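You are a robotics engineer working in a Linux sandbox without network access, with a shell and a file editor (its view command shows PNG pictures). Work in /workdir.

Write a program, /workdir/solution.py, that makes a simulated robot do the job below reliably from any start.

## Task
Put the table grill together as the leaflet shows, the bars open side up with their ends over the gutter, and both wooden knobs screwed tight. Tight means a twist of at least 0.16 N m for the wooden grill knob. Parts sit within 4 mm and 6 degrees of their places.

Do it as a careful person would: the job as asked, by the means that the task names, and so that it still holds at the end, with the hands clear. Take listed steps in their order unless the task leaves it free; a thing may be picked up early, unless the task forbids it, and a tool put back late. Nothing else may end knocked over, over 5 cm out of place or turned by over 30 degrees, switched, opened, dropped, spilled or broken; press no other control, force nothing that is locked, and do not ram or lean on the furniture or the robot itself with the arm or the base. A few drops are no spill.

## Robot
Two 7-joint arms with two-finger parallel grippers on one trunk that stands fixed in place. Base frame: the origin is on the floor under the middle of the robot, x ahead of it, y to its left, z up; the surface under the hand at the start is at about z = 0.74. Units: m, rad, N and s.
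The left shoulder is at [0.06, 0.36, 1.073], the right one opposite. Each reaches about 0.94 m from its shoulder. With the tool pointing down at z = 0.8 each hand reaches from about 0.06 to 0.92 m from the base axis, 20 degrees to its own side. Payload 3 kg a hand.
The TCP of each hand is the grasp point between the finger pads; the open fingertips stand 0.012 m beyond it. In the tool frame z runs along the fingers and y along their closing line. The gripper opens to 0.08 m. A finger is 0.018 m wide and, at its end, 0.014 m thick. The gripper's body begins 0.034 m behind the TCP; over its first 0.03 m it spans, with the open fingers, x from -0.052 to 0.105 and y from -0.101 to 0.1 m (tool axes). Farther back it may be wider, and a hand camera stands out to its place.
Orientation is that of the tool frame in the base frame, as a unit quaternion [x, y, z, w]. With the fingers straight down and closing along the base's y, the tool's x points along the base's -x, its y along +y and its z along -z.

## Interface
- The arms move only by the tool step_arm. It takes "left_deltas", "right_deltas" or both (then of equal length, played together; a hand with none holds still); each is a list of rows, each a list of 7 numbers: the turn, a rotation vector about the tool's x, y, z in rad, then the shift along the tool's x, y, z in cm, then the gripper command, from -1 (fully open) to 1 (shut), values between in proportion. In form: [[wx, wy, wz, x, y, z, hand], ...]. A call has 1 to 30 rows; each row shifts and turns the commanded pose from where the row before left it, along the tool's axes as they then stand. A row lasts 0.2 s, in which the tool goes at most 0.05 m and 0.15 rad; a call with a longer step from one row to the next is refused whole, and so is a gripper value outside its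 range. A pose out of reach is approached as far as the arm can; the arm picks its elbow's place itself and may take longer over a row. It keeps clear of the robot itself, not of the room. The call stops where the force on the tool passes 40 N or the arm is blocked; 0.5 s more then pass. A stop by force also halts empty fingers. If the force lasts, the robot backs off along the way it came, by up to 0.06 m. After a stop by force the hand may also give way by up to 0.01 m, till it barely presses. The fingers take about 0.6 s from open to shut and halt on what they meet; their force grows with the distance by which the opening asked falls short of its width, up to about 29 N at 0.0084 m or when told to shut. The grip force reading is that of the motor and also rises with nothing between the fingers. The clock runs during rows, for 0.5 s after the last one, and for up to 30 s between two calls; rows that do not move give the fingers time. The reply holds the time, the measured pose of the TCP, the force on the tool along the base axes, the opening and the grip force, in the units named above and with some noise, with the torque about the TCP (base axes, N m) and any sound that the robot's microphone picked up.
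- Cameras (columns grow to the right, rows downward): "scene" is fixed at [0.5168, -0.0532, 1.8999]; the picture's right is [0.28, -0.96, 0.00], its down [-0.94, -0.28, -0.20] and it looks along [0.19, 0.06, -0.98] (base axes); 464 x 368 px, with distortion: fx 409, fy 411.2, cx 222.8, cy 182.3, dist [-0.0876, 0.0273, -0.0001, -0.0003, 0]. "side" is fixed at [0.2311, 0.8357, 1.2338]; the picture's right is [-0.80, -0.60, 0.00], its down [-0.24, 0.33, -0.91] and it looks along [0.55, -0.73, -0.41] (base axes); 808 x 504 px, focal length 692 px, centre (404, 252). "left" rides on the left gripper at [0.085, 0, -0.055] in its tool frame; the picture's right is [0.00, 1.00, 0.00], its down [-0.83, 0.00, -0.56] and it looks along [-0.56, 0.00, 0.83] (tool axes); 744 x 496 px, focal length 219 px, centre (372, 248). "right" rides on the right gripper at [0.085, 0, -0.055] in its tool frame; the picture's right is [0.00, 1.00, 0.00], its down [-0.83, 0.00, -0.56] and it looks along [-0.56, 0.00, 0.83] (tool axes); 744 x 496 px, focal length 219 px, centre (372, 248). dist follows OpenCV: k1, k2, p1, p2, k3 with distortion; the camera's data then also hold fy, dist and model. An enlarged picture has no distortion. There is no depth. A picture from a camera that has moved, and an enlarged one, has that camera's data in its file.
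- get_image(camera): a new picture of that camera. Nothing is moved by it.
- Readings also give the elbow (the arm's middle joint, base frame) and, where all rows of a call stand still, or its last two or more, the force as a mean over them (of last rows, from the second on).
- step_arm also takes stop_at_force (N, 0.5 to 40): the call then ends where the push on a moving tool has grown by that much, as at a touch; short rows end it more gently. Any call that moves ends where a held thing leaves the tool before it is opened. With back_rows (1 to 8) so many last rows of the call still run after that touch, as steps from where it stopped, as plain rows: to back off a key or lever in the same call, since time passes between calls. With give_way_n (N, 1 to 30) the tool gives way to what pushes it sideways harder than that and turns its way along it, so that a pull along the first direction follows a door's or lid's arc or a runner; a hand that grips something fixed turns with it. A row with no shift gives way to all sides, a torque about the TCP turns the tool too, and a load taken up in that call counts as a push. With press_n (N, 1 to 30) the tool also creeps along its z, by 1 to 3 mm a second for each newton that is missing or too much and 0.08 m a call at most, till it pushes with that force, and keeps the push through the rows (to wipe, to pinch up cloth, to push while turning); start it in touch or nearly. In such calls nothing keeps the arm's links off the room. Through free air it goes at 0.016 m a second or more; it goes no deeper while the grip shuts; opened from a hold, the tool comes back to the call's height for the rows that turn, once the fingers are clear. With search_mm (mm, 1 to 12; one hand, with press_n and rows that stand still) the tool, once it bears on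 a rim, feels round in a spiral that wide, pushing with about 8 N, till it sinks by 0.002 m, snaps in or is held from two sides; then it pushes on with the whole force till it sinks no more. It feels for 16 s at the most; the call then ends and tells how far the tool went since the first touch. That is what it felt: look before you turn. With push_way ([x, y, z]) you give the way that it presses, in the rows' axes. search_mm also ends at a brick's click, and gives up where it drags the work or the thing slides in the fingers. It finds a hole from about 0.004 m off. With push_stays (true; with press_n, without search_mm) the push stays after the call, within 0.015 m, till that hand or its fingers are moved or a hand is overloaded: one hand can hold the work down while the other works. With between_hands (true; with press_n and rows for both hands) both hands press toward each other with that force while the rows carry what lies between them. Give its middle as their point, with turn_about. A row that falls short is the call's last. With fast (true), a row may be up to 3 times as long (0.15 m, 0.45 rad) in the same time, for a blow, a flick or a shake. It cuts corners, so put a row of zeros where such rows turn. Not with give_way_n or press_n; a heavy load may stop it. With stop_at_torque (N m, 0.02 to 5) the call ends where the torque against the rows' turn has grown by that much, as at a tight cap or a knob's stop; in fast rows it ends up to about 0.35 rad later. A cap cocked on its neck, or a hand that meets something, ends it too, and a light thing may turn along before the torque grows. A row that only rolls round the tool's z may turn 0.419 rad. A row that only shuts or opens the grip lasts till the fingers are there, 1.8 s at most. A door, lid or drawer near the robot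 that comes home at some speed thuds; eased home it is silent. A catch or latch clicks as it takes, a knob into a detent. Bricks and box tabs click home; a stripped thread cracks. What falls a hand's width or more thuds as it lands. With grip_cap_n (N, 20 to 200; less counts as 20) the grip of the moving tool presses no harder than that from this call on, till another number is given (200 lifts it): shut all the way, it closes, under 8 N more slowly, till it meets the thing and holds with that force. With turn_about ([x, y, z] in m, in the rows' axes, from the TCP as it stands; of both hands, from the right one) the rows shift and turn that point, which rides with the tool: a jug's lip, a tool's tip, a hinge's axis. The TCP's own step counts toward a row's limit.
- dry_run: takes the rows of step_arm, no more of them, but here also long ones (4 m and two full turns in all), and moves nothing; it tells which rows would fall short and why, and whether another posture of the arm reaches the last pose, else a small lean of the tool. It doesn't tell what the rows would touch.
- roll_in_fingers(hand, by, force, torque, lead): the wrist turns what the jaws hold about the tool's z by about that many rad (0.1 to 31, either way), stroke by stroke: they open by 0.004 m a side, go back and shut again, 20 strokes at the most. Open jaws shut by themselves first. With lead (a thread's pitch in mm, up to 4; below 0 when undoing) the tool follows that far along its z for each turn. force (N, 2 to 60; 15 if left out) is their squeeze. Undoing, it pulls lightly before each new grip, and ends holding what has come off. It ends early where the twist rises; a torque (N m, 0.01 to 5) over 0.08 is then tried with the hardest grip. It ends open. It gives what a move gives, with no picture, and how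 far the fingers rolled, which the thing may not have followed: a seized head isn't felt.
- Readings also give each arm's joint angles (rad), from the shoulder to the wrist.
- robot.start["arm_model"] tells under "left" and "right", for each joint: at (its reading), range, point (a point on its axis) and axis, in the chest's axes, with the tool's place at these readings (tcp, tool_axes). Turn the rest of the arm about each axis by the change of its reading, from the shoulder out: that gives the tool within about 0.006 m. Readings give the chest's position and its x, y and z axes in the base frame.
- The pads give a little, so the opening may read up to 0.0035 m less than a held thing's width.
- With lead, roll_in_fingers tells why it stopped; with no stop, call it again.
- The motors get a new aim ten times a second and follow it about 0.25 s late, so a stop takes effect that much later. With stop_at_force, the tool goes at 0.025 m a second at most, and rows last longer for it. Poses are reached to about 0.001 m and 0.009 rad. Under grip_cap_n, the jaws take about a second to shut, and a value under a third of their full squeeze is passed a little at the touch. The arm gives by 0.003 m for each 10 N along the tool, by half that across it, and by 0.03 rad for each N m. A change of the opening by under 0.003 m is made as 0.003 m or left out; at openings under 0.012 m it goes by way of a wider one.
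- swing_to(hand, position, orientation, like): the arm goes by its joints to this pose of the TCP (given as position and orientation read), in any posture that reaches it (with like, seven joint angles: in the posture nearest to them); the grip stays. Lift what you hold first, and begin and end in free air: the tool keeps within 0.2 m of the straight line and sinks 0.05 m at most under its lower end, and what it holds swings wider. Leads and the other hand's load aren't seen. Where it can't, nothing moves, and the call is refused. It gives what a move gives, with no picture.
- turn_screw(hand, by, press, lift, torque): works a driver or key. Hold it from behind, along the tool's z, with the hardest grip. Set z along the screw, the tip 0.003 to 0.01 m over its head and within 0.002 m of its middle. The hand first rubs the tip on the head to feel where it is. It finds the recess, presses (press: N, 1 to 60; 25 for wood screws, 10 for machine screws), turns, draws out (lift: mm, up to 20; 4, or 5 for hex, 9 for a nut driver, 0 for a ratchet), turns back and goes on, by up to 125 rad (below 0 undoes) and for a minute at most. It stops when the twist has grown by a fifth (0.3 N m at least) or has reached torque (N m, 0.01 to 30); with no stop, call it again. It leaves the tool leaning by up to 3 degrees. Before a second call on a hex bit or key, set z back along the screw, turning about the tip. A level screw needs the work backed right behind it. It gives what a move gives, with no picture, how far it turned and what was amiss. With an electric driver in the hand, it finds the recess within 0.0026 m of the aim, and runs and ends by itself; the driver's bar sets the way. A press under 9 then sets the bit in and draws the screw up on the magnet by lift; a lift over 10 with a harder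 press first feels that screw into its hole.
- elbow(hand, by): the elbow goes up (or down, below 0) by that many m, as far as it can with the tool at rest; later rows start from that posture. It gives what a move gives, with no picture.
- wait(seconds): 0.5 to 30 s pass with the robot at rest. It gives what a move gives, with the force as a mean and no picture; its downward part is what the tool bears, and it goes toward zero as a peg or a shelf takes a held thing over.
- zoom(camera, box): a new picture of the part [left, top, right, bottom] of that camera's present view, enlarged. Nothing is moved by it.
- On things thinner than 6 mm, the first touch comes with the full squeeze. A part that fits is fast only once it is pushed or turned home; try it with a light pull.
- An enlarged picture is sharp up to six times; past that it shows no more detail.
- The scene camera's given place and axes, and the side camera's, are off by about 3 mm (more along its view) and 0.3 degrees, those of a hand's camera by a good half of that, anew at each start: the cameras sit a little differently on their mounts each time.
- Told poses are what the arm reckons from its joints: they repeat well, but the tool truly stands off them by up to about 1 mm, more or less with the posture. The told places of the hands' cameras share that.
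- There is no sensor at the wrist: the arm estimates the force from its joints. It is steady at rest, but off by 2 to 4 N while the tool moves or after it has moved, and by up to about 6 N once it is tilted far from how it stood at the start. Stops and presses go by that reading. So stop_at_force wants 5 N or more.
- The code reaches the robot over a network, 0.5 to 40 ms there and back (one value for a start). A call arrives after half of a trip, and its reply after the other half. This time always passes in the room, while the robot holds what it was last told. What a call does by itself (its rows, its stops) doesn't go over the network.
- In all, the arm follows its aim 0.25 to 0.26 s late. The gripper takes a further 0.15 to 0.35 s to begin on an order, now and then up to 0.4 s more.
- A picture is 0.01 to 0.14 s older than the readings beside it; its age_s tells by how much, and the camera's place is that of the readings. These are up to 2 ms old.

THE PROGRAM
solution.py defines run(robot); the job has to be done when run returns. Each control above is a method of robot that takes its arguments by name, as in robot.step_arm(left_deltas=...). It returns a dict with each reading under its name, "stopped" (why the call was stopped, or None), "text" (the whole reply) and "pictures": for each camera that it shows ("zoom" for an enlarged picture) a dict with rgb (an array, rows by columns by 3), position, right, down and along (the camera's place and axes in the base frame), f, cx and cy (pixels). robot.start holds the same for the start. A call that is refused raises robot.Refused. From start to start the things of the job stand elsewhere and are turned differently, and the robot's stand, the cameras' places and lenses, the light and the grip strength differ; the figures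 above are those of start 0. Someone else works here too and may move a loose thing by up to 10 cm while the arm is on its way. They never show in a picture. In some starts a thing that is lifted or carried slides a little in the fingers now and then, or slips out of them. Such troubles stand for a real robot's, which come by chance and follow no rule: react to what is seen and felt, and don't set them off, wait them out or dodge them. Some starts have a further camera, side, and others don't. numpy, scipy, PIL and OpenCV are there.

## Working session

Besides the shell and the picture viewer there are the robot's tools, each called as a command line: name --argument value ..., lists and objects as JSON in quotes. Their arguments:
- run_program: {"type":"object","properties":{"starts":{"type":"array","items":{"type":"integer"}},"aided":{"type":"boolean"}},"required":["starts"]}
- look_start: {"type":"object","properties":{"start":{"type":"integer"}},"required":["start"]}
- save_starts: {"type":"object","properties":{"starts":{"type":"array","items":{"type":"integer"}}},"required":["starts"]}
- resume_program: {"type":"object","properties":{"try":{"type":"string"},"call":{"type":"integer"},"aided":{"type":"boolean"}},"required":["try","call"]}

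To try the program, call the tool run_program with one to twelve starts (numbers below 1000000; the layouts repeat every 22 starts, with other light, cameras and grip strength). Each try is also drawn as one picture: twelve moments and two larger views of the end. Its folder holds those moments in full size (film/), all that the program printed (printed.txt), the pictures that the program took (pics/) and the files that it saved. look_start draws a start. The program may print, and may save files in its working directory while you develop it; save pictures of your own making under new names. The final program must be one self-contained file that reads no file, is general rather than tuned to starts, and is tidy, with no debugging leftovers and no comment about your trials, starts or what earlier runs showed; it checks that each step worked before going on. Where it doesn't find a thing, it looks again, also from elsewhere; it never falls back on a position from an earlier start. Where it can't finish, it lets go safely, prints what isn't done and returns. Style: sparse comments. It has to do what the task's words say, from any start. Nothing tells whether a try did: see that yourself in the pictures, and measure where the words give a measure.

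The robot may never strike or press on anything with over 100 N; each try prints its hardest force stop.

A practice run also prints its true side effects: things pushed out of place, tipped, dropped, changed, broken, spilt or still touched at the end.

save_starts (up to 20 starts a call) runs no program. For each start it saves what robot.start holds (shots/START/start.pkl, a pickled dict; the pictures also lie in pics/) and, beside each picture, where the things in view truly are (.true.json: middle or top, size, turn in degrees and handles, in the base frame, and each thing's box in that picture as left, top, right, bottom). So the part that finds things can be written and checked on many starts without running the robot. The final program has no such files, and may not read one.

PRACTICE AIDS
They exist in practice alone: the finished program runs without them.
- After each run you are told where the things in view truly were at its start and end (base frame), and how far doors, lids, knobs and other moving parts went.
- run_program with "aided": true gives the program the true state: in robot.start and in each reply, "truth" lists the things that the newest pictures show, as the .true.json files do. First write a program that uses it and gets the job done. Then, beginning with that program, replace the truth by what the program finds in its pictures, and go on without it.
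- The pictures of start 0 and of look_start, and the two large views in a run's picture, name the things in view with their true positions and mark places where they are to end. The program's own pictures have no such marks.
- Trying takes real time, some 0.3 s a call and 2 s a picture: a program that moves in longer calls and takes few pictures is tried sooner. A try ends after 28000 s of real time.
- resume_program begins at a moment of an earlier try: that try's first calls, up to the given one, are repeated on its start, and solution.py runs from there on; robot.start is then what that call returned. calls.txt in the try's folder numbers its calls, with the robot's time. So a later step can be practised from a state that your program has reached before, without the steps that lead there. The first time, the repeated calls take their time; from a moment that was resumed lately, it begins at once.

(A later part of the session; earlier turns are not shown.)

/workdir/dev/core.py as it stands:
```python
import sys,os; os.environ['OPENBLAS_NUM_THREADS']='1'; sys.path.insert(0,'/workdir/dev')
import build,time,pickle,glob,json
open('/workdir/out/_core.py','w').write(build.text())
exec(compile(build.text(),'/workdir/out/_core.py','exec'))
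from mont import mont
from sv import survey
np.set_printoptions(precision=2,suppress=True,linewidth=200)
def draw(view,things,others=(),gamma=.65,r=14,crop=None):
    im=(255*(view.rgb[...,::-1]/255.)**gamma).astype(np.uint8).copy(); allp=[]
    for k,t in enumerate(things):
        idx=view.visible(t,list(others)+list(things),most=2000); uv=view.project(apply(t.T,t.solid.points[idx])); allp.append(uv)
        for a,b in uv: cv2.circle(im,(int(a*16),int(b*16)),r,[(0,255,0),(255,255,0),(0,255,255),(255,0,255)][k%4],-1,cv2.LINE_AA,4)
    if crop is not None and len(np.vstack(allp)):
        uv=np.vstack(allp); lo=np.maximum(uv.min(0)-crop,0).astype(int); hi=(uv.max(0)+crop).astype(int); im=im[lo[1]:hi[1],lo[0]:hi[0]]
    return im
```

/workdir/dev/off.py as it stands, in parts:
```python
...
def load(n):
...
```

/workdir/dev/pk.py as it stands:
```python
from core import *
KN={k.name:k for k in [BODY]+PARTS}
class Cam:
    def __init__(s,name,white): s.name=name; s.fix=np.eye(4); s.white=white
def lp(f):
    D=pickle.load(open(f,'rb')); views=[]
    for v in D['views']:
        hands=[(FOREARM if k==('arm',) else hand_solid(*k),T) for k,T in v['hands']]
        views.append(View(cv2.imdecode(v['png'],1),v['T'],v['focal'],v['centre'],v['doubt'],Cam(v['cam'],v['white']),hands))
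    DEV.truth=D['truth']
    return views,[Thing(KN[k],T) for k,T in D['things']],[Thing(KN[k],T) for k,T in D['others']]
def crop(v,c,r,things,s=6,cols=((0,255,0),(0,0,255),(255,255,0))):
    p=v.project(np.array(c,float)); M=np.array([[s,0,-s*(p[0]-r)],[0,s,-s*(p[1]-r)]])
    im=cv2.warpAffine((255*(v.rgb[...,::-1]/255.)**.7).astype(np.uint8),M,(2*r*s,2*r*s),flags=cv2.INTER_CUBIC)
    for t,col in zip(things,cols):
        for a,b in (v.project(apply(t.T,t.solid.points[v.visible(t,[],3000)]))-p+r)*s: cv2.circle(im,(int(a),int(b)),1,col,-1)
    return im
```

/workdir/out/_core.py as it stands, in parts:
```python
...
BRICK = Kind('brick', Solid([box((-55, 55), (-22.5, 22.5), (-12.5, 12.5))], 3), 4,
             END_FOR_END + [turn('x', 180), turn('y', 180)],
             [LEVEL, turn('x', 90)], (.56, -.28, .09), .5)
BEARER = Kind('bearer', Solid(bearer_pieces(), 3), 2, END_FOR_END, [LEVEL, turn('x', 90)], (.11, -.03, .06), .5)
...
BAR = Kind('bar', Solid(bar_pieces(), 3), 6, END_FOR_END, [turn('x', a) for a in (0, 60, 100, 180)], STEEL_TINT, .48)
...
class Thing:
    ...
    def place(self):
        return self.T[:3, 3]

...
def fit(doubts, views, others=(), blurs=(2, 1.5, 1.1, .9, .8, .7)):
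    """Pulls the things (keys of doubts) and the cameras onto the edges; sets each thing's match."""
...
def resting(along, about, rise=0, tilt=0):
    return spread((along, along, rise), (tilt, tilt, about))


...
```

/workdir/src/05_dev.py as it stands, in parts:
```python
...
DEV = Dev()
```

View /workdir/runs/049_start178/film.png

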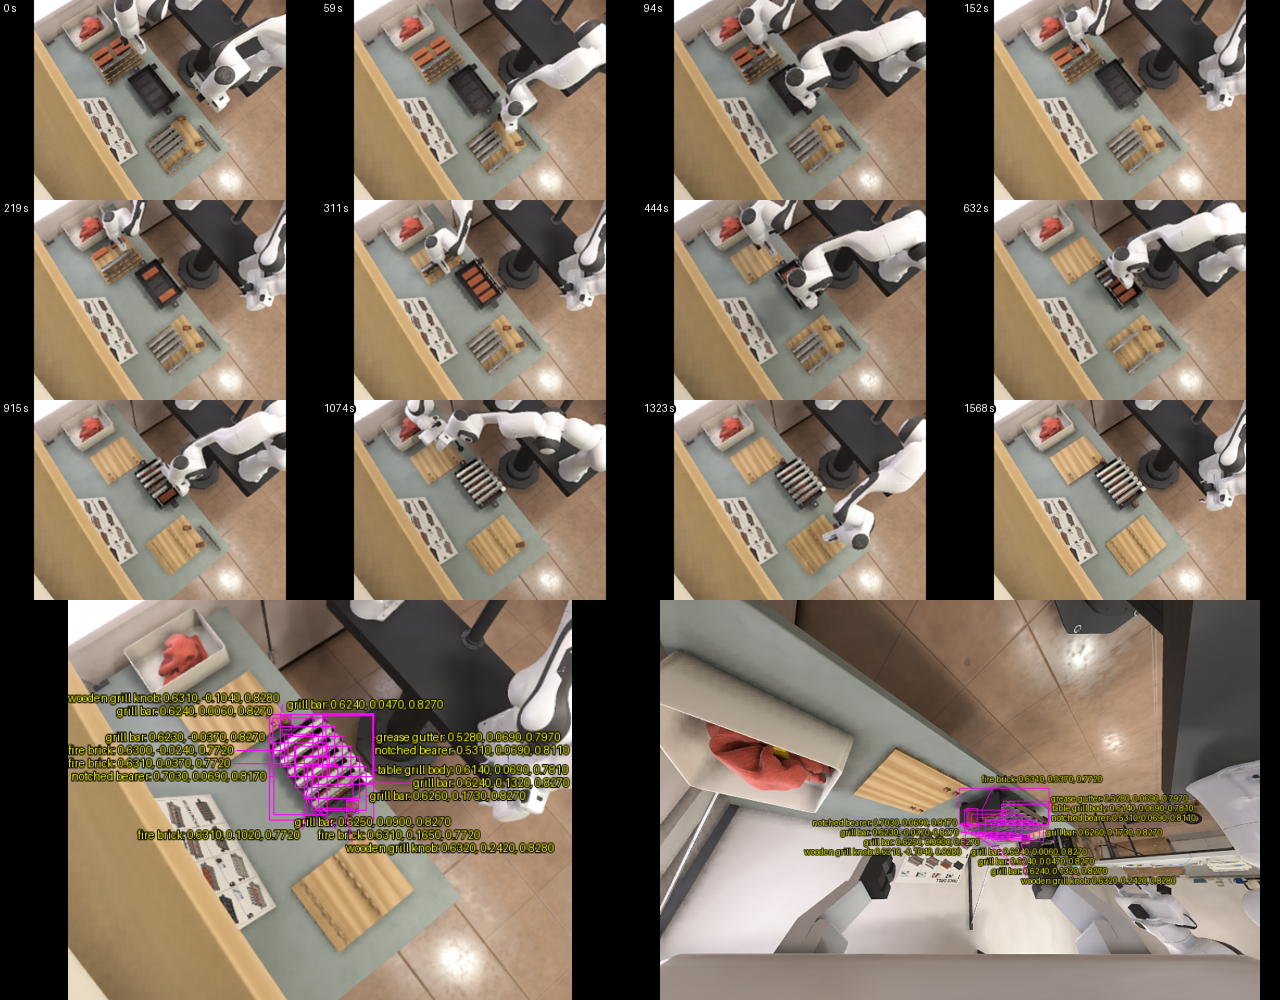

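```bash
cd /workdir/dev; python3 - <<'E'
import pickle,glob,numpy as np
for f in sorted(glob.glob('../runs/049_start178/d*.pkl')):
    D=pickle.load(open(f,'rb'))
    print(f.split('/')[-1],[(np.array(t['centre'])*1000).round().tolist() for t in D['truth'] if 'bearer' in t['name']])
E
sed -n 126,168p ../runs/049_start178/log.txt | cut -c1-240
```

```text
d032_survey.pkl [[750.0, -155.0, 766.0], [750.0, -192.0, 766.0]]
d039_pick.pkl [[750.0, -155.0, 766.0], [750.0, -192.0, 766.0]]
d075_survey.pkl [[750.0, -155.0, 766.0], [750.0, -192.0, 766.0]]
d103_pick.pkl [[750.0, -155.0, 766.0], [750.0, -192.0, 766.0]]
d112_held.pkl [[750.0, -155.0, 766.0], [750.0, -192.0, 766.0]]
d117_held.pkl [[750.0, -155.0, 766.0], [750.0, -192.0, 766.0]]
d122_left.pkl [[750.0, -155.0, 766.0], [750.0, -192.0, 766.0]]
d127_pick.pkl [[750.0, -155.0, 766.0], [750.0, -192.0, 766.0]]
d136_held.pkl [[750.0, -155.0, 766.0], [750.0, -192.0, 766.0]]
d142_held.pkl [[750.0, -155.0, 766.0], [750.0, -192.0, 766.0]]
d147_left.pkl [[750.0, -155.0, 766.0], [750.0, -192.0, 766.0]]
d152_pick.pkl [[750.0, -155.0, 766.0], [750.0, -192.0, 766.0]]
d161_held.pkl [[750.0, -155.0, 766.0], [750.0, -192.0, 766.0]]
d166_held.pkl [[750.0, -155.0, 766.0], [750.0, -192.0, 766.0]]
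d171_left.pkl [[750.0, -155.0, 766.0], [750.0, -192.0, 766.0]]
d176_pick.pkl [[750.0, -155.0, 766.0], [750.0, -192.0, 766.0]]
d185_held.pkl [[750.0, -155.0, 766.0], [750.0, -192.0, 766.0]]
d190_held.pkl [[750.0, -155.0, 766.0], [750.0, -192.0, 766.0]]
d195_left.pkl [[750.0, -155.0, 766.0], [750.0, -192.0, 766.0]]
d200_pick.pkl [[750.0, -155.0, 766.0], [750.0, -192.0, 766.0]]
d209_held.pkl [[561.0, 69.0, 844.0], [750.0, -192.0, 766.0]]
d214_held.pkl [[560.0, 70.0, 811.0], [750.0, -192.0, 766.0]]
d219_left.pkl [[560.0, 70.0, 811.0], [750.0, -192.0, 766.0]]
d224_pick.pkl [[560.0, 70.0, 811.0], [750.0, -192.0, 766.0]]
d233_held.pkl [[560.0, 70.0, 811.0], [704.0, 68.0, 850.0]]
d239_held.pkl [[560.0, 70.0, 811.0], [704.0, 69.0, 817.0]]
d244_left.pkl [[560.0, 70.0, 811.0], [704.0, 69.0, 817.0]]
d249_pick.pkl [[560.0, 70.0, 811.0], [704.0, 69.0, 817.0]]
d258_held.pkl [[560.0, 70.0, 811.0], [704.0, 69.0, 817.0]]
d264_held.pkl [[560.0, 70.0, 811.0], [704.0, 69.0, 817.0]]
d269_left.pkl [[560.0, 70.0, 811.0], [704.0, 69.0, 817.0]]
d278_pick.pkl [[560.0, 70.0, 811.0], [704.0, 69.0, 817.0]]
d330_survey.pkl [[560.0, 70.0, 811.0], [704.0, 69.0, 817.0]]
d337_pick.pkl [[560.0, 70.0, 811.0], [704.0, 69.0, 817.0]]
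d346_held.pkl [[532.0, 69.0, 811.0], [704.0, 69.0, 817.0]]
d353_held.pkl [[532.0, 69.0, 811.0], [704.0, 69.0, 817.0]]
d358_left.pkl [[532.0, 69.0, 811.0], [704.0, 69.0, 817.0]]
d363_pick.pkl [[532.0, 69.0, 811.0], [704.0, 69.0, 817.0]]
d372_held.pkl [[532.0, 69.0, 811.0], [704.0, 69.0, 817.0]]
d377_held.pkl [[532.0, 69.0, 811.0], [704.0, 69.0, 817.0]]
d382_left.pkl [[532.0, 69.0, 811.0], [704.0, 69.0, 817.0]]
d387_pick.pkl [[532.0, 69.0, 811.0], [704.0, 69.0, 817.0]]
d398_held.pkl [[532.0, 69.0, 811.0], [704.0, 69.0, 817.0]]
d405_held.pkl [[532.0, 69.0, 811.0], [704.0, 69.0, 817.0]]
d410_left.pkl [[532.0, 69.0, 811.0], [704.0, 69.0, 817.0]]
d415_pick.pkl [[532.0, 69.0, 811.0], [704.0, 69.0, 817.0]]
d482_survey.pkl [[532.0, 69.0, 811.0], [704.0, 69.0, 817.0]]
d489_pick.pkl [[532.0, 69.0, 811.0], [704.0, 69.0, 817.0]]
d498_held.pkl [[532.0, 69.0, 811.0], [704.0, 69.0, 817.0]]
d504_held.pkl [[532.0, 69.0, 811.0], [704.0, 69.0, 817.0]]
d509_left.pkl [[532.0, 69.0, 811.0], [704.0, 69.0, 817.0]]
d514_pick.pkl [[532.0, 69.0, 811.0], [704.0, 69.0, 817.0]]
d523_held.pkl [[532.0, 69.0, 811.0], [704.0, 69.0, 817.0]]
d528_held.pkl [[532.0, 69.0, 811.0], [704.0, 69.0, 817.0]]
d533_left.pkl [[532.0, 69.0, 811.0], [704.0, 69.0, 817.0]]
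d565_survey.pkl [[532.0, 69.0, 811.0], [704.0, 69.0, 817.0]]
d572_pick.pkl [[532.0, 69.0, 811.0], [704.0, 69.0, 817.0]]
d581_held.pkl [[532.0, 69.0, 811.0], [704.0, 69.0, 817.0]]
d587_held.pkl [[532.0, 69.0, 811.0], [704.0, 69.0, 817.0]]
d592_left.pkl [[532.0, 69.0, 811.0], [704.0, 69.0, 817.0]]
d621_survey.pkl [[532.0, 69.0, 811.0], [704.0, 69.0, 817.0]]
d628_pick.pkl [[532.0, 69.0, 811.0], [704.0, 69.0, 817.0]]
d640_held.pkl [[532.0, 69.0, 811.0], [704.0, 69.0, 817.0]]
d655_held.pkl [[532.0, 69.0, 811.0], [704.0, 69.0, 817.0]]
d661_held.pkl [[532.0, 69.0, 811.0], [703.0, 69.0, 817.0]]
d666_left.pkl [[532.0, 69.0, 811.0], [703.0, 69.0, 817.0]]
d671_pick.pkl [[532.0, 69.0, 811.0], [703.0, 69.0, 817.0]]
d692_pick.pkl [[531.0, 69.0, 811.0], [703.0, 69.0, 817.0]]
d703_held.pkl [[531.0, 69.0, 811.0], [703.0, 69.0, 817.0]]
d710_held.pkl [[531.0, 69.0, 811.0], [703.0, 69.0, 817.0]]
d715_left.pkl [[531.0, 69.0, 811.0], [703.0, 69.0, 817.0]]
d720_pick.pkl [[531.0, 69.0, 811.0], [703.0, 69.0, 817.0]]
d761_survey.pkl [[531.0, 69.0, 811.0], [703.0, 69.0, 817.0]]
[269 360s] == fill bar [105.   -6.4  87.4]
[269 360s] plan 1.81 left [815.4 346.4 768.5] [ 0.  10.9 13.6] [-0.  0. -1.]
[271 367s]    swung right (0.17 0.18) [ -43.   -51.7   19.6  170.9   52.    61.8 -101.4]
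[273 371s]    swung left (0.28 0.28) [ 1.8 34.3  0.2 78.2 -0.3 67.6  2.8]
[276 373s]   seen bar [816.2 345.4 766.9] yaw -178.8 pitch 0.6 roll -0.3 m 0.53 err[0.2 0.4 0.9] 1
[278 374s]   seen bar [816.2 345.3 766.8] yaw -178.8 pitch 0.3 roll -0.1 m 0.60 err[0.2 0.3 0.8] 0
[281 379s]   down 0.66 [ 0.5 -0.1  0.7] [1.4 1.7 3.2] 7.80
[282 380s]   shut 2.00 41.80 [1.1 2.7 2.9]
[287 388s] !!!!!!!! TROUBLE DROP bar at [673.   60.  859.7]
[293 398s]    swung left (0.79 0.17) [ -42.8  -51.4   19.4  170.8   51.9   61.8 -101.4]
[307 403s]    swung left (0.68 0.13) [ 2.1 34.4 -0.6 74.4  0.5 83.2  1.4]
[311 407s]    swung right (0.44 0.33) [ 4.  34.8 -1.1 73.8  1.1 83.4  3. ]
[320 414s] survey body [632.3  70.4 740.5] yaw -90.0 pitch -0.0 roll 0.1 m 0.43 err[-0.2  1.4  0.5] 0
[320 414s]   review brick [631.6 -22.4 772.2] yaw 0.2 pitch 0.3 roll -0.6 m 0.64 err[0.6 1.6 0.2] 0 (1.97 0.69) 0.64
[320 414s]   review brick [631.5 166.2 772.3] yaw 0.2 pitch 0.5 roll -0.0 m 0.66 err[-0.5  1.2  0.3] 1 (1.66 0.45) 0.65
[320 414s]   review brick [631.4  38.2 772.4] yaw -0.0 pitch 0.2 roll -0.5 m 0.52 err[0.4 1.2 0.4] 0 (1.24 0.51) 0.53
[320 414s]   review brick [631.7 102.3 771.9] yaw -0.2 pitch 0.6 roll -0.2 m 0.61 err[-0.3  0.3 -0.1] 1 (1.24 0.64) 0.60
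[320 414s]   review bearer [560.1  70.4 811.4] yaw 90.2 pitch 0.0 roll -0.2 m 0.72 err[0.1 0.4 0.4] 0 (0.14 0.26) 0.72
[320 414s]   review bearer [704.   70.  817.6] yaw 90.0 pitch 0.0 roll -0.6 m 0.59 err[0.  1.  0.6] 0 (0.42 0.47) 0.59
[320 414s]   review gutter [528.9  69.9 797.3] yaw 90.4 pitch 0.1 roll -0.2 m 0.55 err[-0.1  0.9  0.3] 0 (0.47 0.44) 0.55
[322 414s]   weighed bar [672.6  60.8 859.4] yaw 177.8 pitch 0.9 roll -1.0 m 0.10 err[29.6  2.8 49.4] 7 0.18 -> bar [670.2  56.5 849.6] yaw 178.0 pitch -11.5 roll -119.7 m 0.12 err[27.2 -1.5 39.6] 13 0.17
[324 414s]   weighed bar [814.2 345.6 774.2] yaw -178.6 pitch -0.5 roll -4.3 m 0.04 err[ -0.8 -37.4   8.2] 1 0.04 -> bar [821.1 348.7 793.3] yaw -179.1 pitch -0.3 roll -45.1 m 0.09 err[  6.1 -34.3  27.3] 0 0.10
[326 414s]   weighed bar [637.8  63.1 818. ] yaw 163.8 pitch -4.1 roll -4.0 m 0.28 err[-5.2  5.1  8. ] 8 0.42 -> bar [636.5  59.2 807.3] yaw 164.2 pitch -5.3 roll -3.9 m 0.24 err[-6.5  1.2 -2.7] 9 0.38
[328 414s]   weighed bar [634.3  53.8 791.4] yaw 163.5 pitch -3.3 roll -4.0 m 0.28 err[ -8.7  -4.2 -18.6] 8 0.42 -> bar [636.6  59.2 807.4] yaw 164.3 pitch -5.3 roll -3.8 m 0.23 err[-6.4  1.2 -2.6] 9 0.38
[330 414s]   weighed bar [642.7  58.8 810.8] yaw 170.0 pitch -19.9 roll -3.4 m 0.52 err[-0.3  0.8  0.8] 20 0.67 -> bar [642.6  58.7 811. ] yaw 170.1 pitch -19.9 roll -3.1 m 0.57 err[-0.4  0.7  1. ] 20 0.72
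[330 414s]   parts (4 2 1 6 2) 
      bar [579.4 536.1 752.9] yaw 91.8 pitch -0.2 roll 4.5 m 0.41 err[-1.6  0.1  4.9] 0
[330 414s] == fill bar [105.   -6.4  87.4]
[330 414s] plan 1.63 left [642.6  58.7 811. ] [-0.  10.9 13.6] [ 0.  0. -1.]
[331 549s]    swung right (0.60 0.33) [ -42.8  -51.6   19.2  170.9   52.    61.8 -101.7]
[335 553s]   seen bar [642.   58.  810.2] yaw -9.9 pitch 20.1 roll 3.1 m 0.63 err[-1.  -0.   0.2] 20
[337 555s]   seen bar [642.9  57.8 810.5] yaw -9.9 pitch 20.0 roll 2.9 m 0.62 err[-0.1 -0.2  0.5] 20
[339 559s]   down 0.45 [0.7 0.2 0.5] [2.  3.5 2. ] 8.60
[340 560s]   shut 2.30 42.10 [1.6 2.1 2.1]
[346 564s]    body [631.9  70.3 740.7] yaw -89.9 pitch 0.0 roll 0.1 m 0.37 err[-0.6  1.3  0.7] 0
[346 564s]   held bar [625.3 -34.6 861.5] yaw 0.2 pitch 2.9 roll 0.9 m 0.57 err[0.3 0.4 0.5] 3 slid [-0.2  1.  -0.1 -1.  -0.5 -0.3]
[350 573s]   lowered (0 0) 0.12 [-0.5 -0.7  0.1] [0.4 0.6 2.3]
[353 573s]    body [631.9  70.5 741.1] yaw -89.9 pitch -0.0 roll 0.1 m 0.36 err[-0.6  1.5  1.1] 0
[353 573s]   held bar [625.  -35.6 828.7] yaw 0.1 pitch 2.6 roll 0.1 m 0.51 err[0.  0.4 0.7] 3 slid [-0.1 -0.  -0.2  0.1 -0.1 -0.1]
[353 573s]   before -0.24
[358 577s]    body [632.   70.5 741.1] yaw -89.9 pitch -0.0 roll 0.1 m 0.38 err[-0.5  1.5  1.1] 0
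[358 577s]   left bar [624.5 -36.8 827.9] yaw 1.2 pitch 3.2 roll 1.3 m 0.45 err[0.5 0.2 0.9] 3 miss (2.47 1.43) [-1.  -2.2 -0.5]
[358 577s] == fill bar [63.  -6.4 87.4]
```

```bash
cd /workdir/runs; grep -n -A45 "DROP bar at \[637.4" 049_start180/log.txt | grep -v "swung\|review" | cut -c1-250; echo; grep -A110 "DROP bar at \[667.1" 049_start181/log.txt | grep -v "swung\|review" | cut -c1-250; ls 049_start18[01]/*survey.pkl
```

```text
240:[517 730s] !!!!!!!! TROUBLE DROP bar at [637.4 -32.6 865.8]
244-[546 756s] survey body [631.7 -71.9 740. ] yaw -90.0 pitch 0.0 roll 0.1 m 0.42 err[ 0.2 -0.9 -0. ] 0
249-[548 756s]   weighed bar [636.4 -33.4 866.6] yaw 0.4 pitch -0.5 roll 0.1 m 0.22 err[ 0.4 -1.4 28.6] 1 0.33 -> bar [636.6 -31.9 844.8] yaw -0.2 pitch 2.3 roll 172.8 m 0.34 err[0.6 0.1 6.8] 2 0.49
250-[550 756s]   weighed bar [799.1 218.4 765.7] yaw 0.9 pitch -1.1 roll 0.7 m 0.06 err[73.1 76.4 -0.3] 9 0.06 -> bar [741.5 216.3 757.6] yaw 88.8 pitch -7.1 roll -5.8 m 0.13 err[15.5 74.3 -8.4] 83 0.14
251-[552 756s]   weighed bar [ 608.5 -594.4  751.7] yaw -0.3 pitch -0.2 roll 91.8 m 0.32 err[ -15.5 -418.4  -76.3] 0 0.39 -> bar [ 608.4 -593.7  755.2] yaw -0.4 pitch -0.4 roll 71.4 m 0.29 err[ -15.6 -417.7  -72.8] 1 0.38
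252-[552 756s]   parts (4 2 1 6 2) 
253-      bar [636.6 -31.9 844.8] yaw -0.2 pitch 2.3 roll 172.8 m 0.34 err[0.6 0.1 6.8] 2
254-[552 756s] == fill bar [-21.   -6.4  87.4]
255-[552 756s] shove inf inf None
256-[552 756s] !!!!!!!! TROUBLE no bar can be taken
261-[582 872s] survey body [631.6 -72.1 740. ] yaw -90.0 pitch 0.1 roll 0.0 m 0.42 err[ 0.1 -1.1 -0. ] 0
266-[584 872s]   weighed bar [636.5 -32.  844.4] yaw -0.0 pitch 2.4 roll 172.5 m 0.35 err[ 0.5 -0.   6.4] 2 0.50 -> bar [636.7 -32.7 837.6] yaw -0.0 pitch 2.4 roll -0.1 m 0.53 err[ 0.7 -0.7 -0.4] 2 0.68
267-[584 872s]   parts (4 2 1 6 2)
268-[584 872s] == fill bar [-21.   -6.4  87.4]
269-[584 872s] shove inf inf None
270-[584 872s] !!!!!!!! TROUBLE no bar can be taken
275-[614 951s] survey body [631.6 -72.2 739.9] yaw -90.0 pitch 0.1 roll 0.0 m 0.42 err[ 0.1 -1.2 -0.1] 0
280-[614 951s]   parts (4 2 1 6 2)
281-[614 951s] == fill bar [-21.   -6.4  87.4]
282-[614 951s] shove inf inf None
283-[614 951s] !!!!!!!! TROUBLE no bar can be taken

[518 862s] !!!!!!!! TROUBLE DROP bar at [667.1  72.1 866.2]
[549 887s] survey body [641.1 -51.4 739.4] yaw -89.8 pitch 0.1 roll -0.1 m 0.40 err[-0.4  0.6 -0.6] 0
[551 887s]   weighed bar [606.3  91.4 771.3] yaw 1.3 pitch -1.4 roll 95.0 m 0.33 err[-61.7  38.4 -57.7] 2 0.42 -> bar [606.5  86.1 774.6] yaw 1.0 pitch 0.4 roll 78.0 m 0.35 err[-61.5  33.1 -54.4] 1 0.42
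[553 887s]   weighed bar [665.5  72.1 865.6] yaw 0.9 pitch 2.6 roll -1.7 m 0.15 err[-2.5 19.1 36.6] 3 0.23 -> bar [665.8  67.1 861.2] yaw -1.2 pitch 0.8 roll -142.2 m 0.23 err[-2.2 14.1 32.2] 1 0.30
[555 887s]   weighed bar [766.2 130.4 741.2] yaw 0.7 pitch 4.6 roll 33.3 m 0.04 err[ 98.2  77.4 -87.8] 5 0.09 -> bar [715.6 148.5 734.5] yaw -179.4 pitch -1.3 roll -10.4 m 0.05 err[ 47.6  95.5 -94.5] 1 0.10
[557 887s]   weighed bar [606.7  93.7 769.2] yaw -179.5 pitch 0.4 roll 102.7 m 0.35 err[-61.3  40.7 -59.8] 1 0.43 -> bar [606.6  88.8 771.7] yaw 179.6 pitch -2.5 roll 52.6 m 0.41 err[-61.4  35.8 -57.3] 3 0.47
[559 887s]   weighed bar [ 727.6 -620.4  747.2] yaw 0.0 pitch 0.1 roll -179.0 m 0.25 err[  93.6 -463.4  -80.8] 0 0.39 -> bar [ 727.8 -617.6  745.5] yaw 0.0 pitch -0.0 roll 89.2 m 0.22 err[  93.8 -460.6  -82.5] 0 0.36
[561 887s]   weighed bar [607.   81.8 750.4] yaw 1.1 pitch 0.5 roll 51.9 m 0.43 err[-61.   28.8 -78.6] 1 0.39 -> bar [607.   82.1 750.5] yaw 0.9 pitch -0.9 roll 50.8 m 0.33 err[-61.   29.1 -78.5] 1 0.35
[563 887s]   weighed bar [606.6  75.6 772.3] yaw 1.2 pitch 0.3 roll 52.4 m 0.38 err[-61.4  22.6 -56.7] 1 0.40 -> bar [606.8  66.2 785.8] yaw -0.6 pitch 2.8 roll -0.4 m 0.16 err[-29.2  55.2 -42.2] 3 0.25
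[565 887s]   weighed bar [615.9  62.3 792.8] yaw 0.2 pitch 2.5 roll -3.7 m 0.29 err[-52.1   9.3 -36.2] 3 0.38 -> bar [616.2  63.4 793.6] yaw -0.1 pitch 2.1 roll -3.7 m 0.37 err[-51.8  10.4 -35.4] 2 0.47
[567 887s]   weighed bar [605.5  53.9 826.9] yaw -0.2 pitch 2.4 roll 0.1 m 0.36 err[-30.5  42.9  -1.1] 2 0.51 -> bar [620.8  53.8 827.7] yaw -0.3 pitch 2.3 roll 0.1 m 0.27 err[-15.2  42.8  -0.3] 2 0.42
[569 887s]   weighed bar [616.6  70.  793.3] yaw -0.3 pitch 2.4 roll 58.2 m 0.29 err[-51.4  17.  -35.7] 2 0.40 -> bar [621.5  63.1 798.7] yaw 0.1 pitch 2.2 roll 17.6 m 0.40 err[-46.5  10.1 -30.3] 2 0.51
[571 887s]   weighed bar [622.4  83.7 778. ] yaw -0.1 pitch 2.1 roll 87.8 m 0.44 err[-45.6  30.7 -51. ] 2 0.50 -> bar [619.   77.3 784.9] yaw 0.0 pitch 1.9 roll 56.9 m 0.36 err[-49.   24.3 -44.1] 2 0.45
[573 887s]   weighed bar [621.5  66.2 798.6] yaw -0.2 pitch 2.2 roll 167.9 m 0.38 err[-46.5  13.2 -30.4] 2 0.46 -> bar [621.6  63.1 798.7] yaw 0.1 pitch 2.2 roll 17.6 m 0.43 err[-46.4  10.1 -30.3] 2 0.54
[575 887s]   weighed bar [621.7  75.7 783.3] yaw 0.0 pitch 1.1 roll 70.3 m 0.42 err[-46.3  22.7 -45.7] 1 0.50 -> bar [623.9  65.6 787.7] yaw -1.1 pitch 3.4 roll -3.9 m 0.23 err[-44.1  12.6 -41.3] 4 0.31
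[577 887s]   weighed bar [ 634.8 -151.2  796.2] yaw 179.8 pitch 2.3 roll 93.8 m 0.48 err[  0.8   5.8 -31.8] 2 0.38 -> bar [ 605.8 -156.8  834.5] yaw 179.0 pitch -8.2 roll -2.6 m 0.29 err[-28.2   0.2   6.5] 8 0.13
[577 887s]   parts (4 2 1 5 2)
[577 887s] == fill bar [-105.    -6.4   87.4]
[577 887s] !!!!!!!! TROUBLE no bar is in sight
[609 1152s] survey body [641.  -51.5 739.5] yaw -89.8 pitch 0.1 roll -0.1 m 0.40 err[-0.5  0.5 -0.5] 0
[611 1152s]   weighed bar [606.4  93.5 769.5] yaw -179.4 pitch 1.1 roll 105.8 m 0.36 err[-61.6  40.5 -59.5] 1 0.46 -> bar [606.2  86.2 784.4] yaw -179.1 pitch -0.9 roll 12.1 m 0.31 err[-61.8  33.2 -44.6] 1 0.39
[613 1152s]   weighed bar [665.3  71.5 864.5] yaw 1.4 pitch 2.5 roll -1.2 m 0.17 err[-2.7 18.5 35.5] 3 0.25 -> bar [662.2  67.3 854.3] yaw -0.0 pitch 3.5 roll 19.4 m 0.20 err[-5.8 14.3 25.3] 4 0.29
[615 1152s]   weighed bar [766.2 130.  739.9] yaw 0.5 pitch 2.6 roll 35.2 m 0.05 err[ 98.2  77.  -89.1] 3 0.10 -> bar [769.7 127.  731.1] yaw 3.7 pitch 10.1 roll 114.5 m 0.02 err[101.7  74.  -97.9] 11 0.07
[617 1152s]   weighed bar [606.6 100.7 768.4] yaw 0.3 pitch -0.0 roll 63.5 m 0.30 err[-61.4  47.7 -60.6] 0 0.39 -> bar [606.3  79.7 759. ] yaw 0.1 pitch -2.6 roll -17.4 m 0.35 err[-61.7  26.7 -70. ] 3 0.29
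[619 1152s]   weighed bar [ 727.6 -620.2  747.8] yaw 0.1 pitch 0.1 roll 178.5 m 0.24 err[  93.6 -463.2  -80.2] 0 0.38 -> bar [ 727.3 -620.7  747.6] yaw 0.1 pitch 0.2 roll 175.2 m 0.22 err[  93.3 -463.7  -80.4] 0 0.36
[621 1152s]   weighed bar [606.5  75.9 770.7] yaw 0.9 pitch 0.7 roll 52.7 m 0.38 err[-61.5  22.9 -58.3] 1 0.45 -> bar [606.7  66.6 784.2] yaw -0.7 pitch 3.0 roll -0.5 m 0.19 err[-29.3  55.6 -43.8] 3 0.27
[623 1152s]   weighed bar [616.6  63.  791.7] yaw 1.1 pitch 0.0 roll -1.0 m 0.28 err[-51.4  10.  -37.3] 1 0.39 -> bar [616.3  63.6 792.5] yaw 0.8 pitch 0.5 roll -2.7 m 0.35 err[-51.7  10.6 -36.5] 1 0.45
[625 1152s]   weighed bar [620.   53.4 838. ] yaw -0.5 pitch 2.4 roll -176.4 m 0.35 err[-16.   42.4  10. ] 2 0.49 -> bar [626.6  53.9 827.7] yaw -0.3 pitch 2.3 roll 0.2 m 0.20 err[-41.4   0.9  -1.3] 2 0.35
[627 1152s]   weighed bar [605.1  76.  833.5] yaw -0.4 pitch 1.4 roll 58.4 m 0.34 err[-62.9  23.    4.5] 1 0.42 -> bar [605.2  76.1 826.6] yaw -0.8 pitch 1.6 roll -3.7 m 0.24 err[-62.8  23.1  -2.4] 2 0.30
[629 1152s]   weighed bar [616.3  69.6 793.4] yaw 0.5 pitch 1.3 roll 58.1 m 0.34 err[-51.7  16.6 -35.6] 1 0.45 -> bar [618.4  65.6 786.2] yaw 0.5 pitch 1.2 roll -4.0 m 0.42 err[-49.6  12.6 -42.8] 1 0.50
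[631 1152s]   weighed bar [621.3  66.8 797. ] yaw 1.0 pitch 0.8 roll 166.3 m 0.46 err[-46.7  13.8 -32. ] 1 0.54 -> bar [616.2  63.1 797.8] yaw 0.0 pitch 2.3 roll 15.6 m 0.30 err[-51.8  10.1 -31.2] 2 0.40
[633 1152s]   weighed bar [606.3  87.2 795.8] yaw -179.5 pitch -1.6 roll 73.7 m 0.34 err[-61.7  34.2 -33.2] 2 0.44 -> bar [606.4  84.  808.4] yaw 1.1 pitch 1.6 roll 69.2 m 0.24 err[-61.6  31.  -20.6] 2 0.34
[633 1152s]   parts (4 2 1 5 2)
[633 1152s] == fill bar [-105.    -6.4   87.4]
[633 1152s] !!!!!!!! TROUBLE no bar is in sight
[665 1399s] survey body [641.1 -51.4 739.5] yaw -89.8 pitch 0.1 roll -0.1 m 0.40 err[-0.4  0.6 -0.5] 0
[667 1399s]   weighed bar [606.8  81.7 756.6] yaw -0.4 pitch 2.6 roll 58.0 m 0.41 err[-61.2  28.7 -72.4] 3 0.48 -> bar [606.8  81.  756.4] yaw -0.2 pitch 2.2 roll 54.5 m 0.35 err[-61.2  28.  -72.6] 2 0.40
[669 1399s]   weighed bar [665.2  70.2 866.2] yaw 0.2 pitch 3.9 roll 5.4 m 0.13 err[-2.8 17.2 37.2] 4 0.21 -> bar [668.   75.  848.7] yaw -0.5 pitch 1.5 roll 82.4 m 0.17 err[ 0.  22.  19.7] 2 0.21
[671 1399s]   weighed bar [765.2 129.7 741.2] yaw 0.3 pitch 3.8 roll 34.1 m 0.02 err[ 97.2  76.7 -87.8] 4 0.07 -> bar [742.8 147.4 744.4] yaw -0.2 pitch -0.2 roll -166.3 m 0.06 err[ 74.8  94.4 -84.6] 0 0.11
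[673 1399s]   weighed bar [ 608.3 -182.9  757.4] yaw 177.8 pitch -0.8 roll 57.3 m 0.34 err[-25.7 -25.9 -70.6] 2 0.44 -> bar [ 607.9 -187.9  773.6] yaw 178.9 pitch 0.4 roll 73.8 m 0.23 err[-26.1 -30.9 -54.4] 1 0.26
[675 1399s]   weighed bar [606.7  91.  763. ] yaw -179.2 pitch -0.4 roll 101.9 m 0.35 err[-61.3  38.  -66. ] 1 0.44 -> bar [606.4  88.  775.2] yaw -179.9 pitch -1.8 roll 93.3 m 0.45 err[-61.6  35.  -53.8] 2 0.44
[677 1399s]   weighed bar [617.   76.6 768.4] yaw 0.3 pitch 1.6 roll 163.2 m 0.47 err[-51.   23.6 -60.6] 2 0.52 -> bar [626.2  79.7 768. ] yaw 0.3 pitch 0.3 roll -39.2 m 0.18 err[-41.8  26.7 -61. ] 0 0.26
[679 1399s]   weighed bar [617.1  61.  791.7] yaw 178.8 pitch -3.3 roll 46.9 m 0.33 err[-50.9   8.  -37.3] 4 0.41 -> bar [617.1  65.7 794.5] yaw 178.8 pitch 0.6 roll -14.7 m 0.27 err[-50.9  12.7 -34.5] 1 0.37
[681 1399s]   weighed bar [614.9  55.3 831. ] yaw 178.5 pitch 0.6 roll -1.6 m 0.32 err[-21.1  44.3   3. ] 2 0.47 -> bar [615.4  54.1 827.3] yaw -0.3 pitch 2.3 roll 0.5 m 0.26 err[-20.6  43.1  -0.7] 2 0.41
[683 1399s]   weighed bar [616.7  64.7 791.6] yaw -0.4 pitch 2.4 roll -0.8 m 0.38 err[-51.3  11.7 -37.4] 2 0.47 -> bar [617.1  65.  790.2] yaw -0.3 pitch 2.5 roll -0.1 m 0.38 err[-50.9  12.  -38.8] 3 0.45
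[685 1399s]   weighed bar [621.3  61.2 810.8] yaw -0.3 pitch 2.5 roll -175.6 m 0.37 err[-46.7   8.2 -18.2] 2 0.51 -> bar [620.3  54.2 827.3] yaw -0.3 pitch 2.3 roll 0.6 m 0.26 err[-15.7  43.2  -0.7] 2 0.41
[687 1399s]   weighed bar [623.7  75.7 775.6] yaw 0.1 pitch 1.7 roll 55.4 m 0.39 err[-44.3  22.7 -53.4] 2 0.42 -> bar [634.6  64.8 791. ] yaw -0.4 pitch 2.9 roll -1.5 m 0.15 err[-33.4  11.8 -38. ] 3 0.22
[689 1399s]   weighed bar [616.4  65.2 791.1] yaw -0.8 pitch 2.9 roll 0.1 m 0.37 err[-51.6  12.2 -37.9] 3 0.46 -> bar [616.6  65.1 792.4] yaw -0.3 pitch 2.6 roll 15.1 m 0.41 err[-51.4  12.1 -36.6] 3 0.50
[691 1399s]   weighed bar [955.9  51.7 752.9] yaw 99.0 pitch -1.2 roll -8.8 m 0.24 err[287.9  -1.3 -76.1] 81 0.39 -> bar [964.7  40.4 742.6] yaw 99.4 pitch -0.4 roll 5.9 m 0.33 err[296.7 -12.6 -86.4] 81 0.48
[691 1399s]   parts (4 2 1 6 2) 
      bar [964.7  40.4 742.6] yaw 99.4 pitch -0.4 roll 5.9 m 0.33 err[296.7 -12.6 -86.4] 81
[691 1399s] == fill bar [-105.    -6.4   87.4]
[691 1399s] shove inf inf None
[691 1399s] !!!!!!!! TROUBLE no bar can be taken
[723 1647s] survey body [641.  -51.5 739.4] yaw -89.8 pitch 0.1 roll -0.2 m 0.41 err[-0.5  0.5 -0.6] 0
[725 1647s]   weighed bar [952.8  35.4 761.6] yaw 99.6 pitch 0.0 roll 109.9 m 0.32 err[284.8 -17.6 -67.4] 80 0.47 -> bar [957.   37.5 754.8] yaw 99.9 pitch 0.4 roll -6.6 m 0.19 err[289.  -15.5 -74.2] 80 0.34
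[727 1647s]   weighed bar [606.5  94.  768.6] yaw -179.6 pitch 0.2 roll 105.0 m 0.35 err[-61.5  41.  -60.4] 0 0.42 -> bar [606.3  89.  782.1] yaw 179.8 pitch -2.0 roll 34.5 m 0.31 err[-61.7  36.  -46.9] 2 0.43
[729 1647s]   weighed bar [665.6  72.3 866.8] yaw -0.6 pitch 1.6 roll 2.0 m 0.16 err[-2.4 19.3 37.8] 2 0.24 -> bar [671.5  67.7 854.5] yaw -0.1 pitch 2.6 roll 11.7 m 0.19 err[ 3.5 14.7 25.5] 3 0.25
[731 1647s]   weighed bar [764.8 130.2 739.7] yaw 0.5 pitch 2.3 roll 34.6 m 0.02 err[ 96.8  77.2 -89.3] 2 0.07 -> bar [751.6 146.5 740.4] yaw 180.0 pitch -1.7 roll 5.6 m 0.05 err[ 83.6  93.5 -88.6] 2 0.12
[733 1647s]   weighed bar [606.4  72.4 774.8] yaw -179.5 pitch -1.1 roll 101.0 m 0.34 err[-61.6  19.4 -54.2] 1 0.40 -> bar [605.7  62.7 797. ] yaw 179.8 pitch -2.0 roll 0.2 m 0.18 err[-30.3  51.7 -31. ] 2 0.28
[735 1647s]   weighed bar [615.3  53.9 827.4] yaw -0.2 pitch 2.4 roll 0.2 m 0.32 err[-20.7  42.9  -0.6] 2 0.47 -> bar [620.8  54.  827.4] yaw -0.3 pitch 2.3 roll 0.4 m 0.22 err[-15.2  43.   -0.6] 2 0.37
[737 1647s]   weighed bar [616.3  65.7 791.5] yaw 0.5 pitch 1.3 roll -170.0 m 0.47 err[-51.7  12.7 -37.5] 1 0.56 -> bar [617.   62.6 797.3] yaw -0.3 pitch 2.1 roll -1.0 m 0.31 err[-51.    9.6 -31.7] 2 0.41
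[739 1647s]   weighed bar [621.5  61.2 801.6] yaw 0.0 pitch 1.9 roll 166.8 m 0.40 err[-46.5   8.2 -27.4] 2 0.48 -> bar [621.8  57.  804.6] yaw -0.3 pitch 2.2 roll -49.9 m 0.27 err[-46.2   4.  -24.4] 2 0.38
[741 1647s]   weighed bar [605.9  86.7 800.7] yaw 0.4 pitch 0.9 roll 46.8 m 0.35 err[-62.1  33.7 -28.3] 1 0.46 -> bar [605.9  86.7 800.3] yaw 0.4 pitch 0.2 roll 46.1 m 0.29 err[-62.1  33.7 -28.7] 0 0.37
[743 1647s]   weighed bar [956.5  37.8 756.2] yaw 101.8 pitch 3.4 roll -6.2 m 0.33 err[288.5 -15.2 -72.8] 78 0.48 -> bar [956.6  37.1 756.2] yaw 99.7 pitch 0.2 roll -8.5 m 0.18 err[288.6 -15.9 -72.8] 80 0.33
[745 1647s]   weighed bar [621.6  75.4 781.8] yaw 179.8 pitch 0.5 roll 105.7 m 0.45 err[-46.4  22.4 -47.2] 1 0.42 -> bar [619.8  66.6 783. ] yaw 179.7 pitch -2.4 roll 3.1 m 0.38 err[-48.2  13.6 -46. ] 2 0.47
[745 1647s]   parts (4 2 1 5 2)
[745 1647s] == fill bar [-105.    -6.4   87.4]
[745 1647s] !!!!!!!! TROUBLE no bar is in sight
049_start180/d028_survey.pkl
049_start180/d089_survey.pkl
049_start180/d148_survey.pkl
049_start180/d233_survey.pkl
049_start180/d298_survey.pkl
049_start180/d476_survey.pkl
049_start180/d552_survey.pkl
049_start180/d584_survey.pkl
049_start180/d614_survey.pkl
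049_start180/d644_survey.pkl
049_start180/d674_survey.pkl
049_start180/d704_survey.pkl
049_start180/d734_survey.pkl
049_start180/d764_survey.pkl
049_start181/d030_survey.pkl
049_start181/d285_survey.pkl
049_start181/d443_survey.pkl
049_start181/d503_survey.pkl
049_start181/d577_survey.pkl
049_start181/d633_survey.pkl
049_start181/d691_survey.pkl
049_start181/d745_survey.pkl
049_start181/d807_survey.pkl
049_start181/d855_survey.pkl
049_start181/d918_survey.pkl
049_start181/d962_survey.pkl
```

```bash
cd /workdir/dev; cat > t_cov.py <<'E'
from pk import *
DEV.quiet=True
for f in sys.argv[1:]:
    V,T,O=lp(f); out=[]
    views=[V[0]]+V[-2:]
    for p in T:
        if p.kind in (BEARER,BRICK) and p.place[2]>770:
            others=[t for t in T if t is not p]; there=Thing(p.kind,p.T)
            fit({there: resting(.7, .4, .5, .4)}, [copy.copy(view) for view in views], others)
            out.append('%s %.2f'%(p.kind.name[:3],there.match))
    print(f[8:],sum(t.kind is BAR and t.place[2]>820 for t in T),*out,flush=True)
E
python3 t_cov.py ../runs/049_start178/d{482,621,761}_survey.pkl $(for d in ../runs/034_start1* ../runs/030_start1* ../runs/049_start1{76,77,79,81}; do ls -t $d/d*_survey.pkl | head -1; done)
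```

```text
049_start178/d482_survey.pkl 3 bri 0.32 bri 0.55 bri 0.55 bri 0.61 bea 0.08 bea 0.64
049_start178/d621_survey.pkl 6 bri 0.30 bri 0.49 bri 0.49 bri 0.42 bea 0.13 bea 0.51
049_start178/d761_survey.pkl 6 bri 0.34 bri 0.48 bri 0.47 bri 0.58 bea 0.14 bea 0.49
034_start121/d548_survey.pkl 6 bri 0.40 bri 0.50 bri 0.56 bri 0.46 bea 0.51 bea 0.51
034_start122/d598_survey.pkl 6 bri 0.00 bri 0.53 bri 0.59 bri 0.32 bea 0.56 bea 0.48
034_start123/d626_survey.pkl 6 bri 0.74 bri 0.24 bri 0.00 bri 0.38 bea 0.47 bea 0.48
034_start124/d727_survey.pkl 6 bri 0.41 bri 0.57 bri 0.43 bri 0.51 bea 0.44 bea 0.61
034_start125/d643_survey.pkl 6 bri 0.51 bri 0.65 bri 0.46 bri 0.00 bea 0.55 bea 0.47
034_start126/d665_survey.pkl 6 bri 0.55 bri 0.37 bri 0.00 bri 0.40 bea 0.53 bea 0.57
034_start127/d600_survey.pkl 6 bri 0.39 bri 0.51 bri 0.00 bri 0.47 bea 0.43 bea 0.55
034_start128/d590_survey.pkl 6 bri 0.31 bri 0.49 bri 0.40 bri 0.51 bea 0.38 bea 0.49
034_start129/d560_survey.pkl 6 bri 0.33 bri 0.66 bri 0.64 bri 0.58 bea 0.48 bea 0.59
034_start130/d674_survey.pkl 6 bri 0.75 bri 0.47 bri 0.00 bri 0.38 bea 0.58 bea 0.49
034_start131/d618_survey.pkl 6 bri 0.50 bri 0.63 bri 0.54 bri 0.59 bea 0.58 bea 0.43
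030_start110/d638_survey.pkl 6 bri 0.40 bri 0.60 bri 0.62 bri 0.54 bea 0.51 bea 0.59
030_start111/d672_survey.pkl 6 bri 0.53 bri 0.60 bri 0.55 bri 0.55 bea 0.50 bea 0.52
030_start112/d629_survey.pkl 6 bri 0.37 bri 0.61 bri 0.63 bri 0.54 bea 0.42 bea 0.43
030_start113/d633_survey.pkl 6 bri 0.49 bri 0.62 bri 0.00 bri 0.53 bea 0.58 bea 0.49
030_start114/d539_survey.pkl 6 bri 0.70 bri 0.52 bri 0.00 bri 0.43 bea 0.55 bea 0.45
030_start115/d693_survey.pkl 6 bri 0.38 bri 0.44 bri 0.00 bri 0.52 bea 0.56 bea 0.53
030_start116/d648_survey.pkl 6 bri 0.36 bri 0.51 bri 0.54 bri 0.53 bea 0.56 bea 0.50
030_start117/d555_survey.pkl 6 bri 0.51 bri 0.47 bri 0.53 bri 0.46 bea 0.54 bea 0.55
030_start118/d582_survey.pkl 6 bri 0.49 bri 0.56 bri 0.55 bri 0.52 bea 0.45 bea 0.51
030_start119/d976_survey.pkl 6 bri 0.31 bri 0.39 bri 0.52 bri 0.55 bea 0.43 bea 0.57
030_start120/d637_survey.pkl 6 bri 0.44 bri 0.54 bri 0.00 bri 0.46 bea 0.49 bea 0.58
049_start176/d953_survey.pkl 6 bri 0.49 bri 0.68 bri 0.60 bri 0.57 bea 0.51 bea 0.56
049_start177/d1293_survey.pkl 6 bri 0.43 bri 0.57 bri 0.54 bri 0.46 bea 0.37 bea 0.52
049_start179/d873_survey.pkl 6 bri 0.00 bri 0.52 bri 0.49 bri 0.44 bea 0.56 bea 0.48
049_start181/d962_survey.pkl 5 bri 0.48 bri 0.30 bri 0.68 bri 0.48 bea 0.48 bea 0.42
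```

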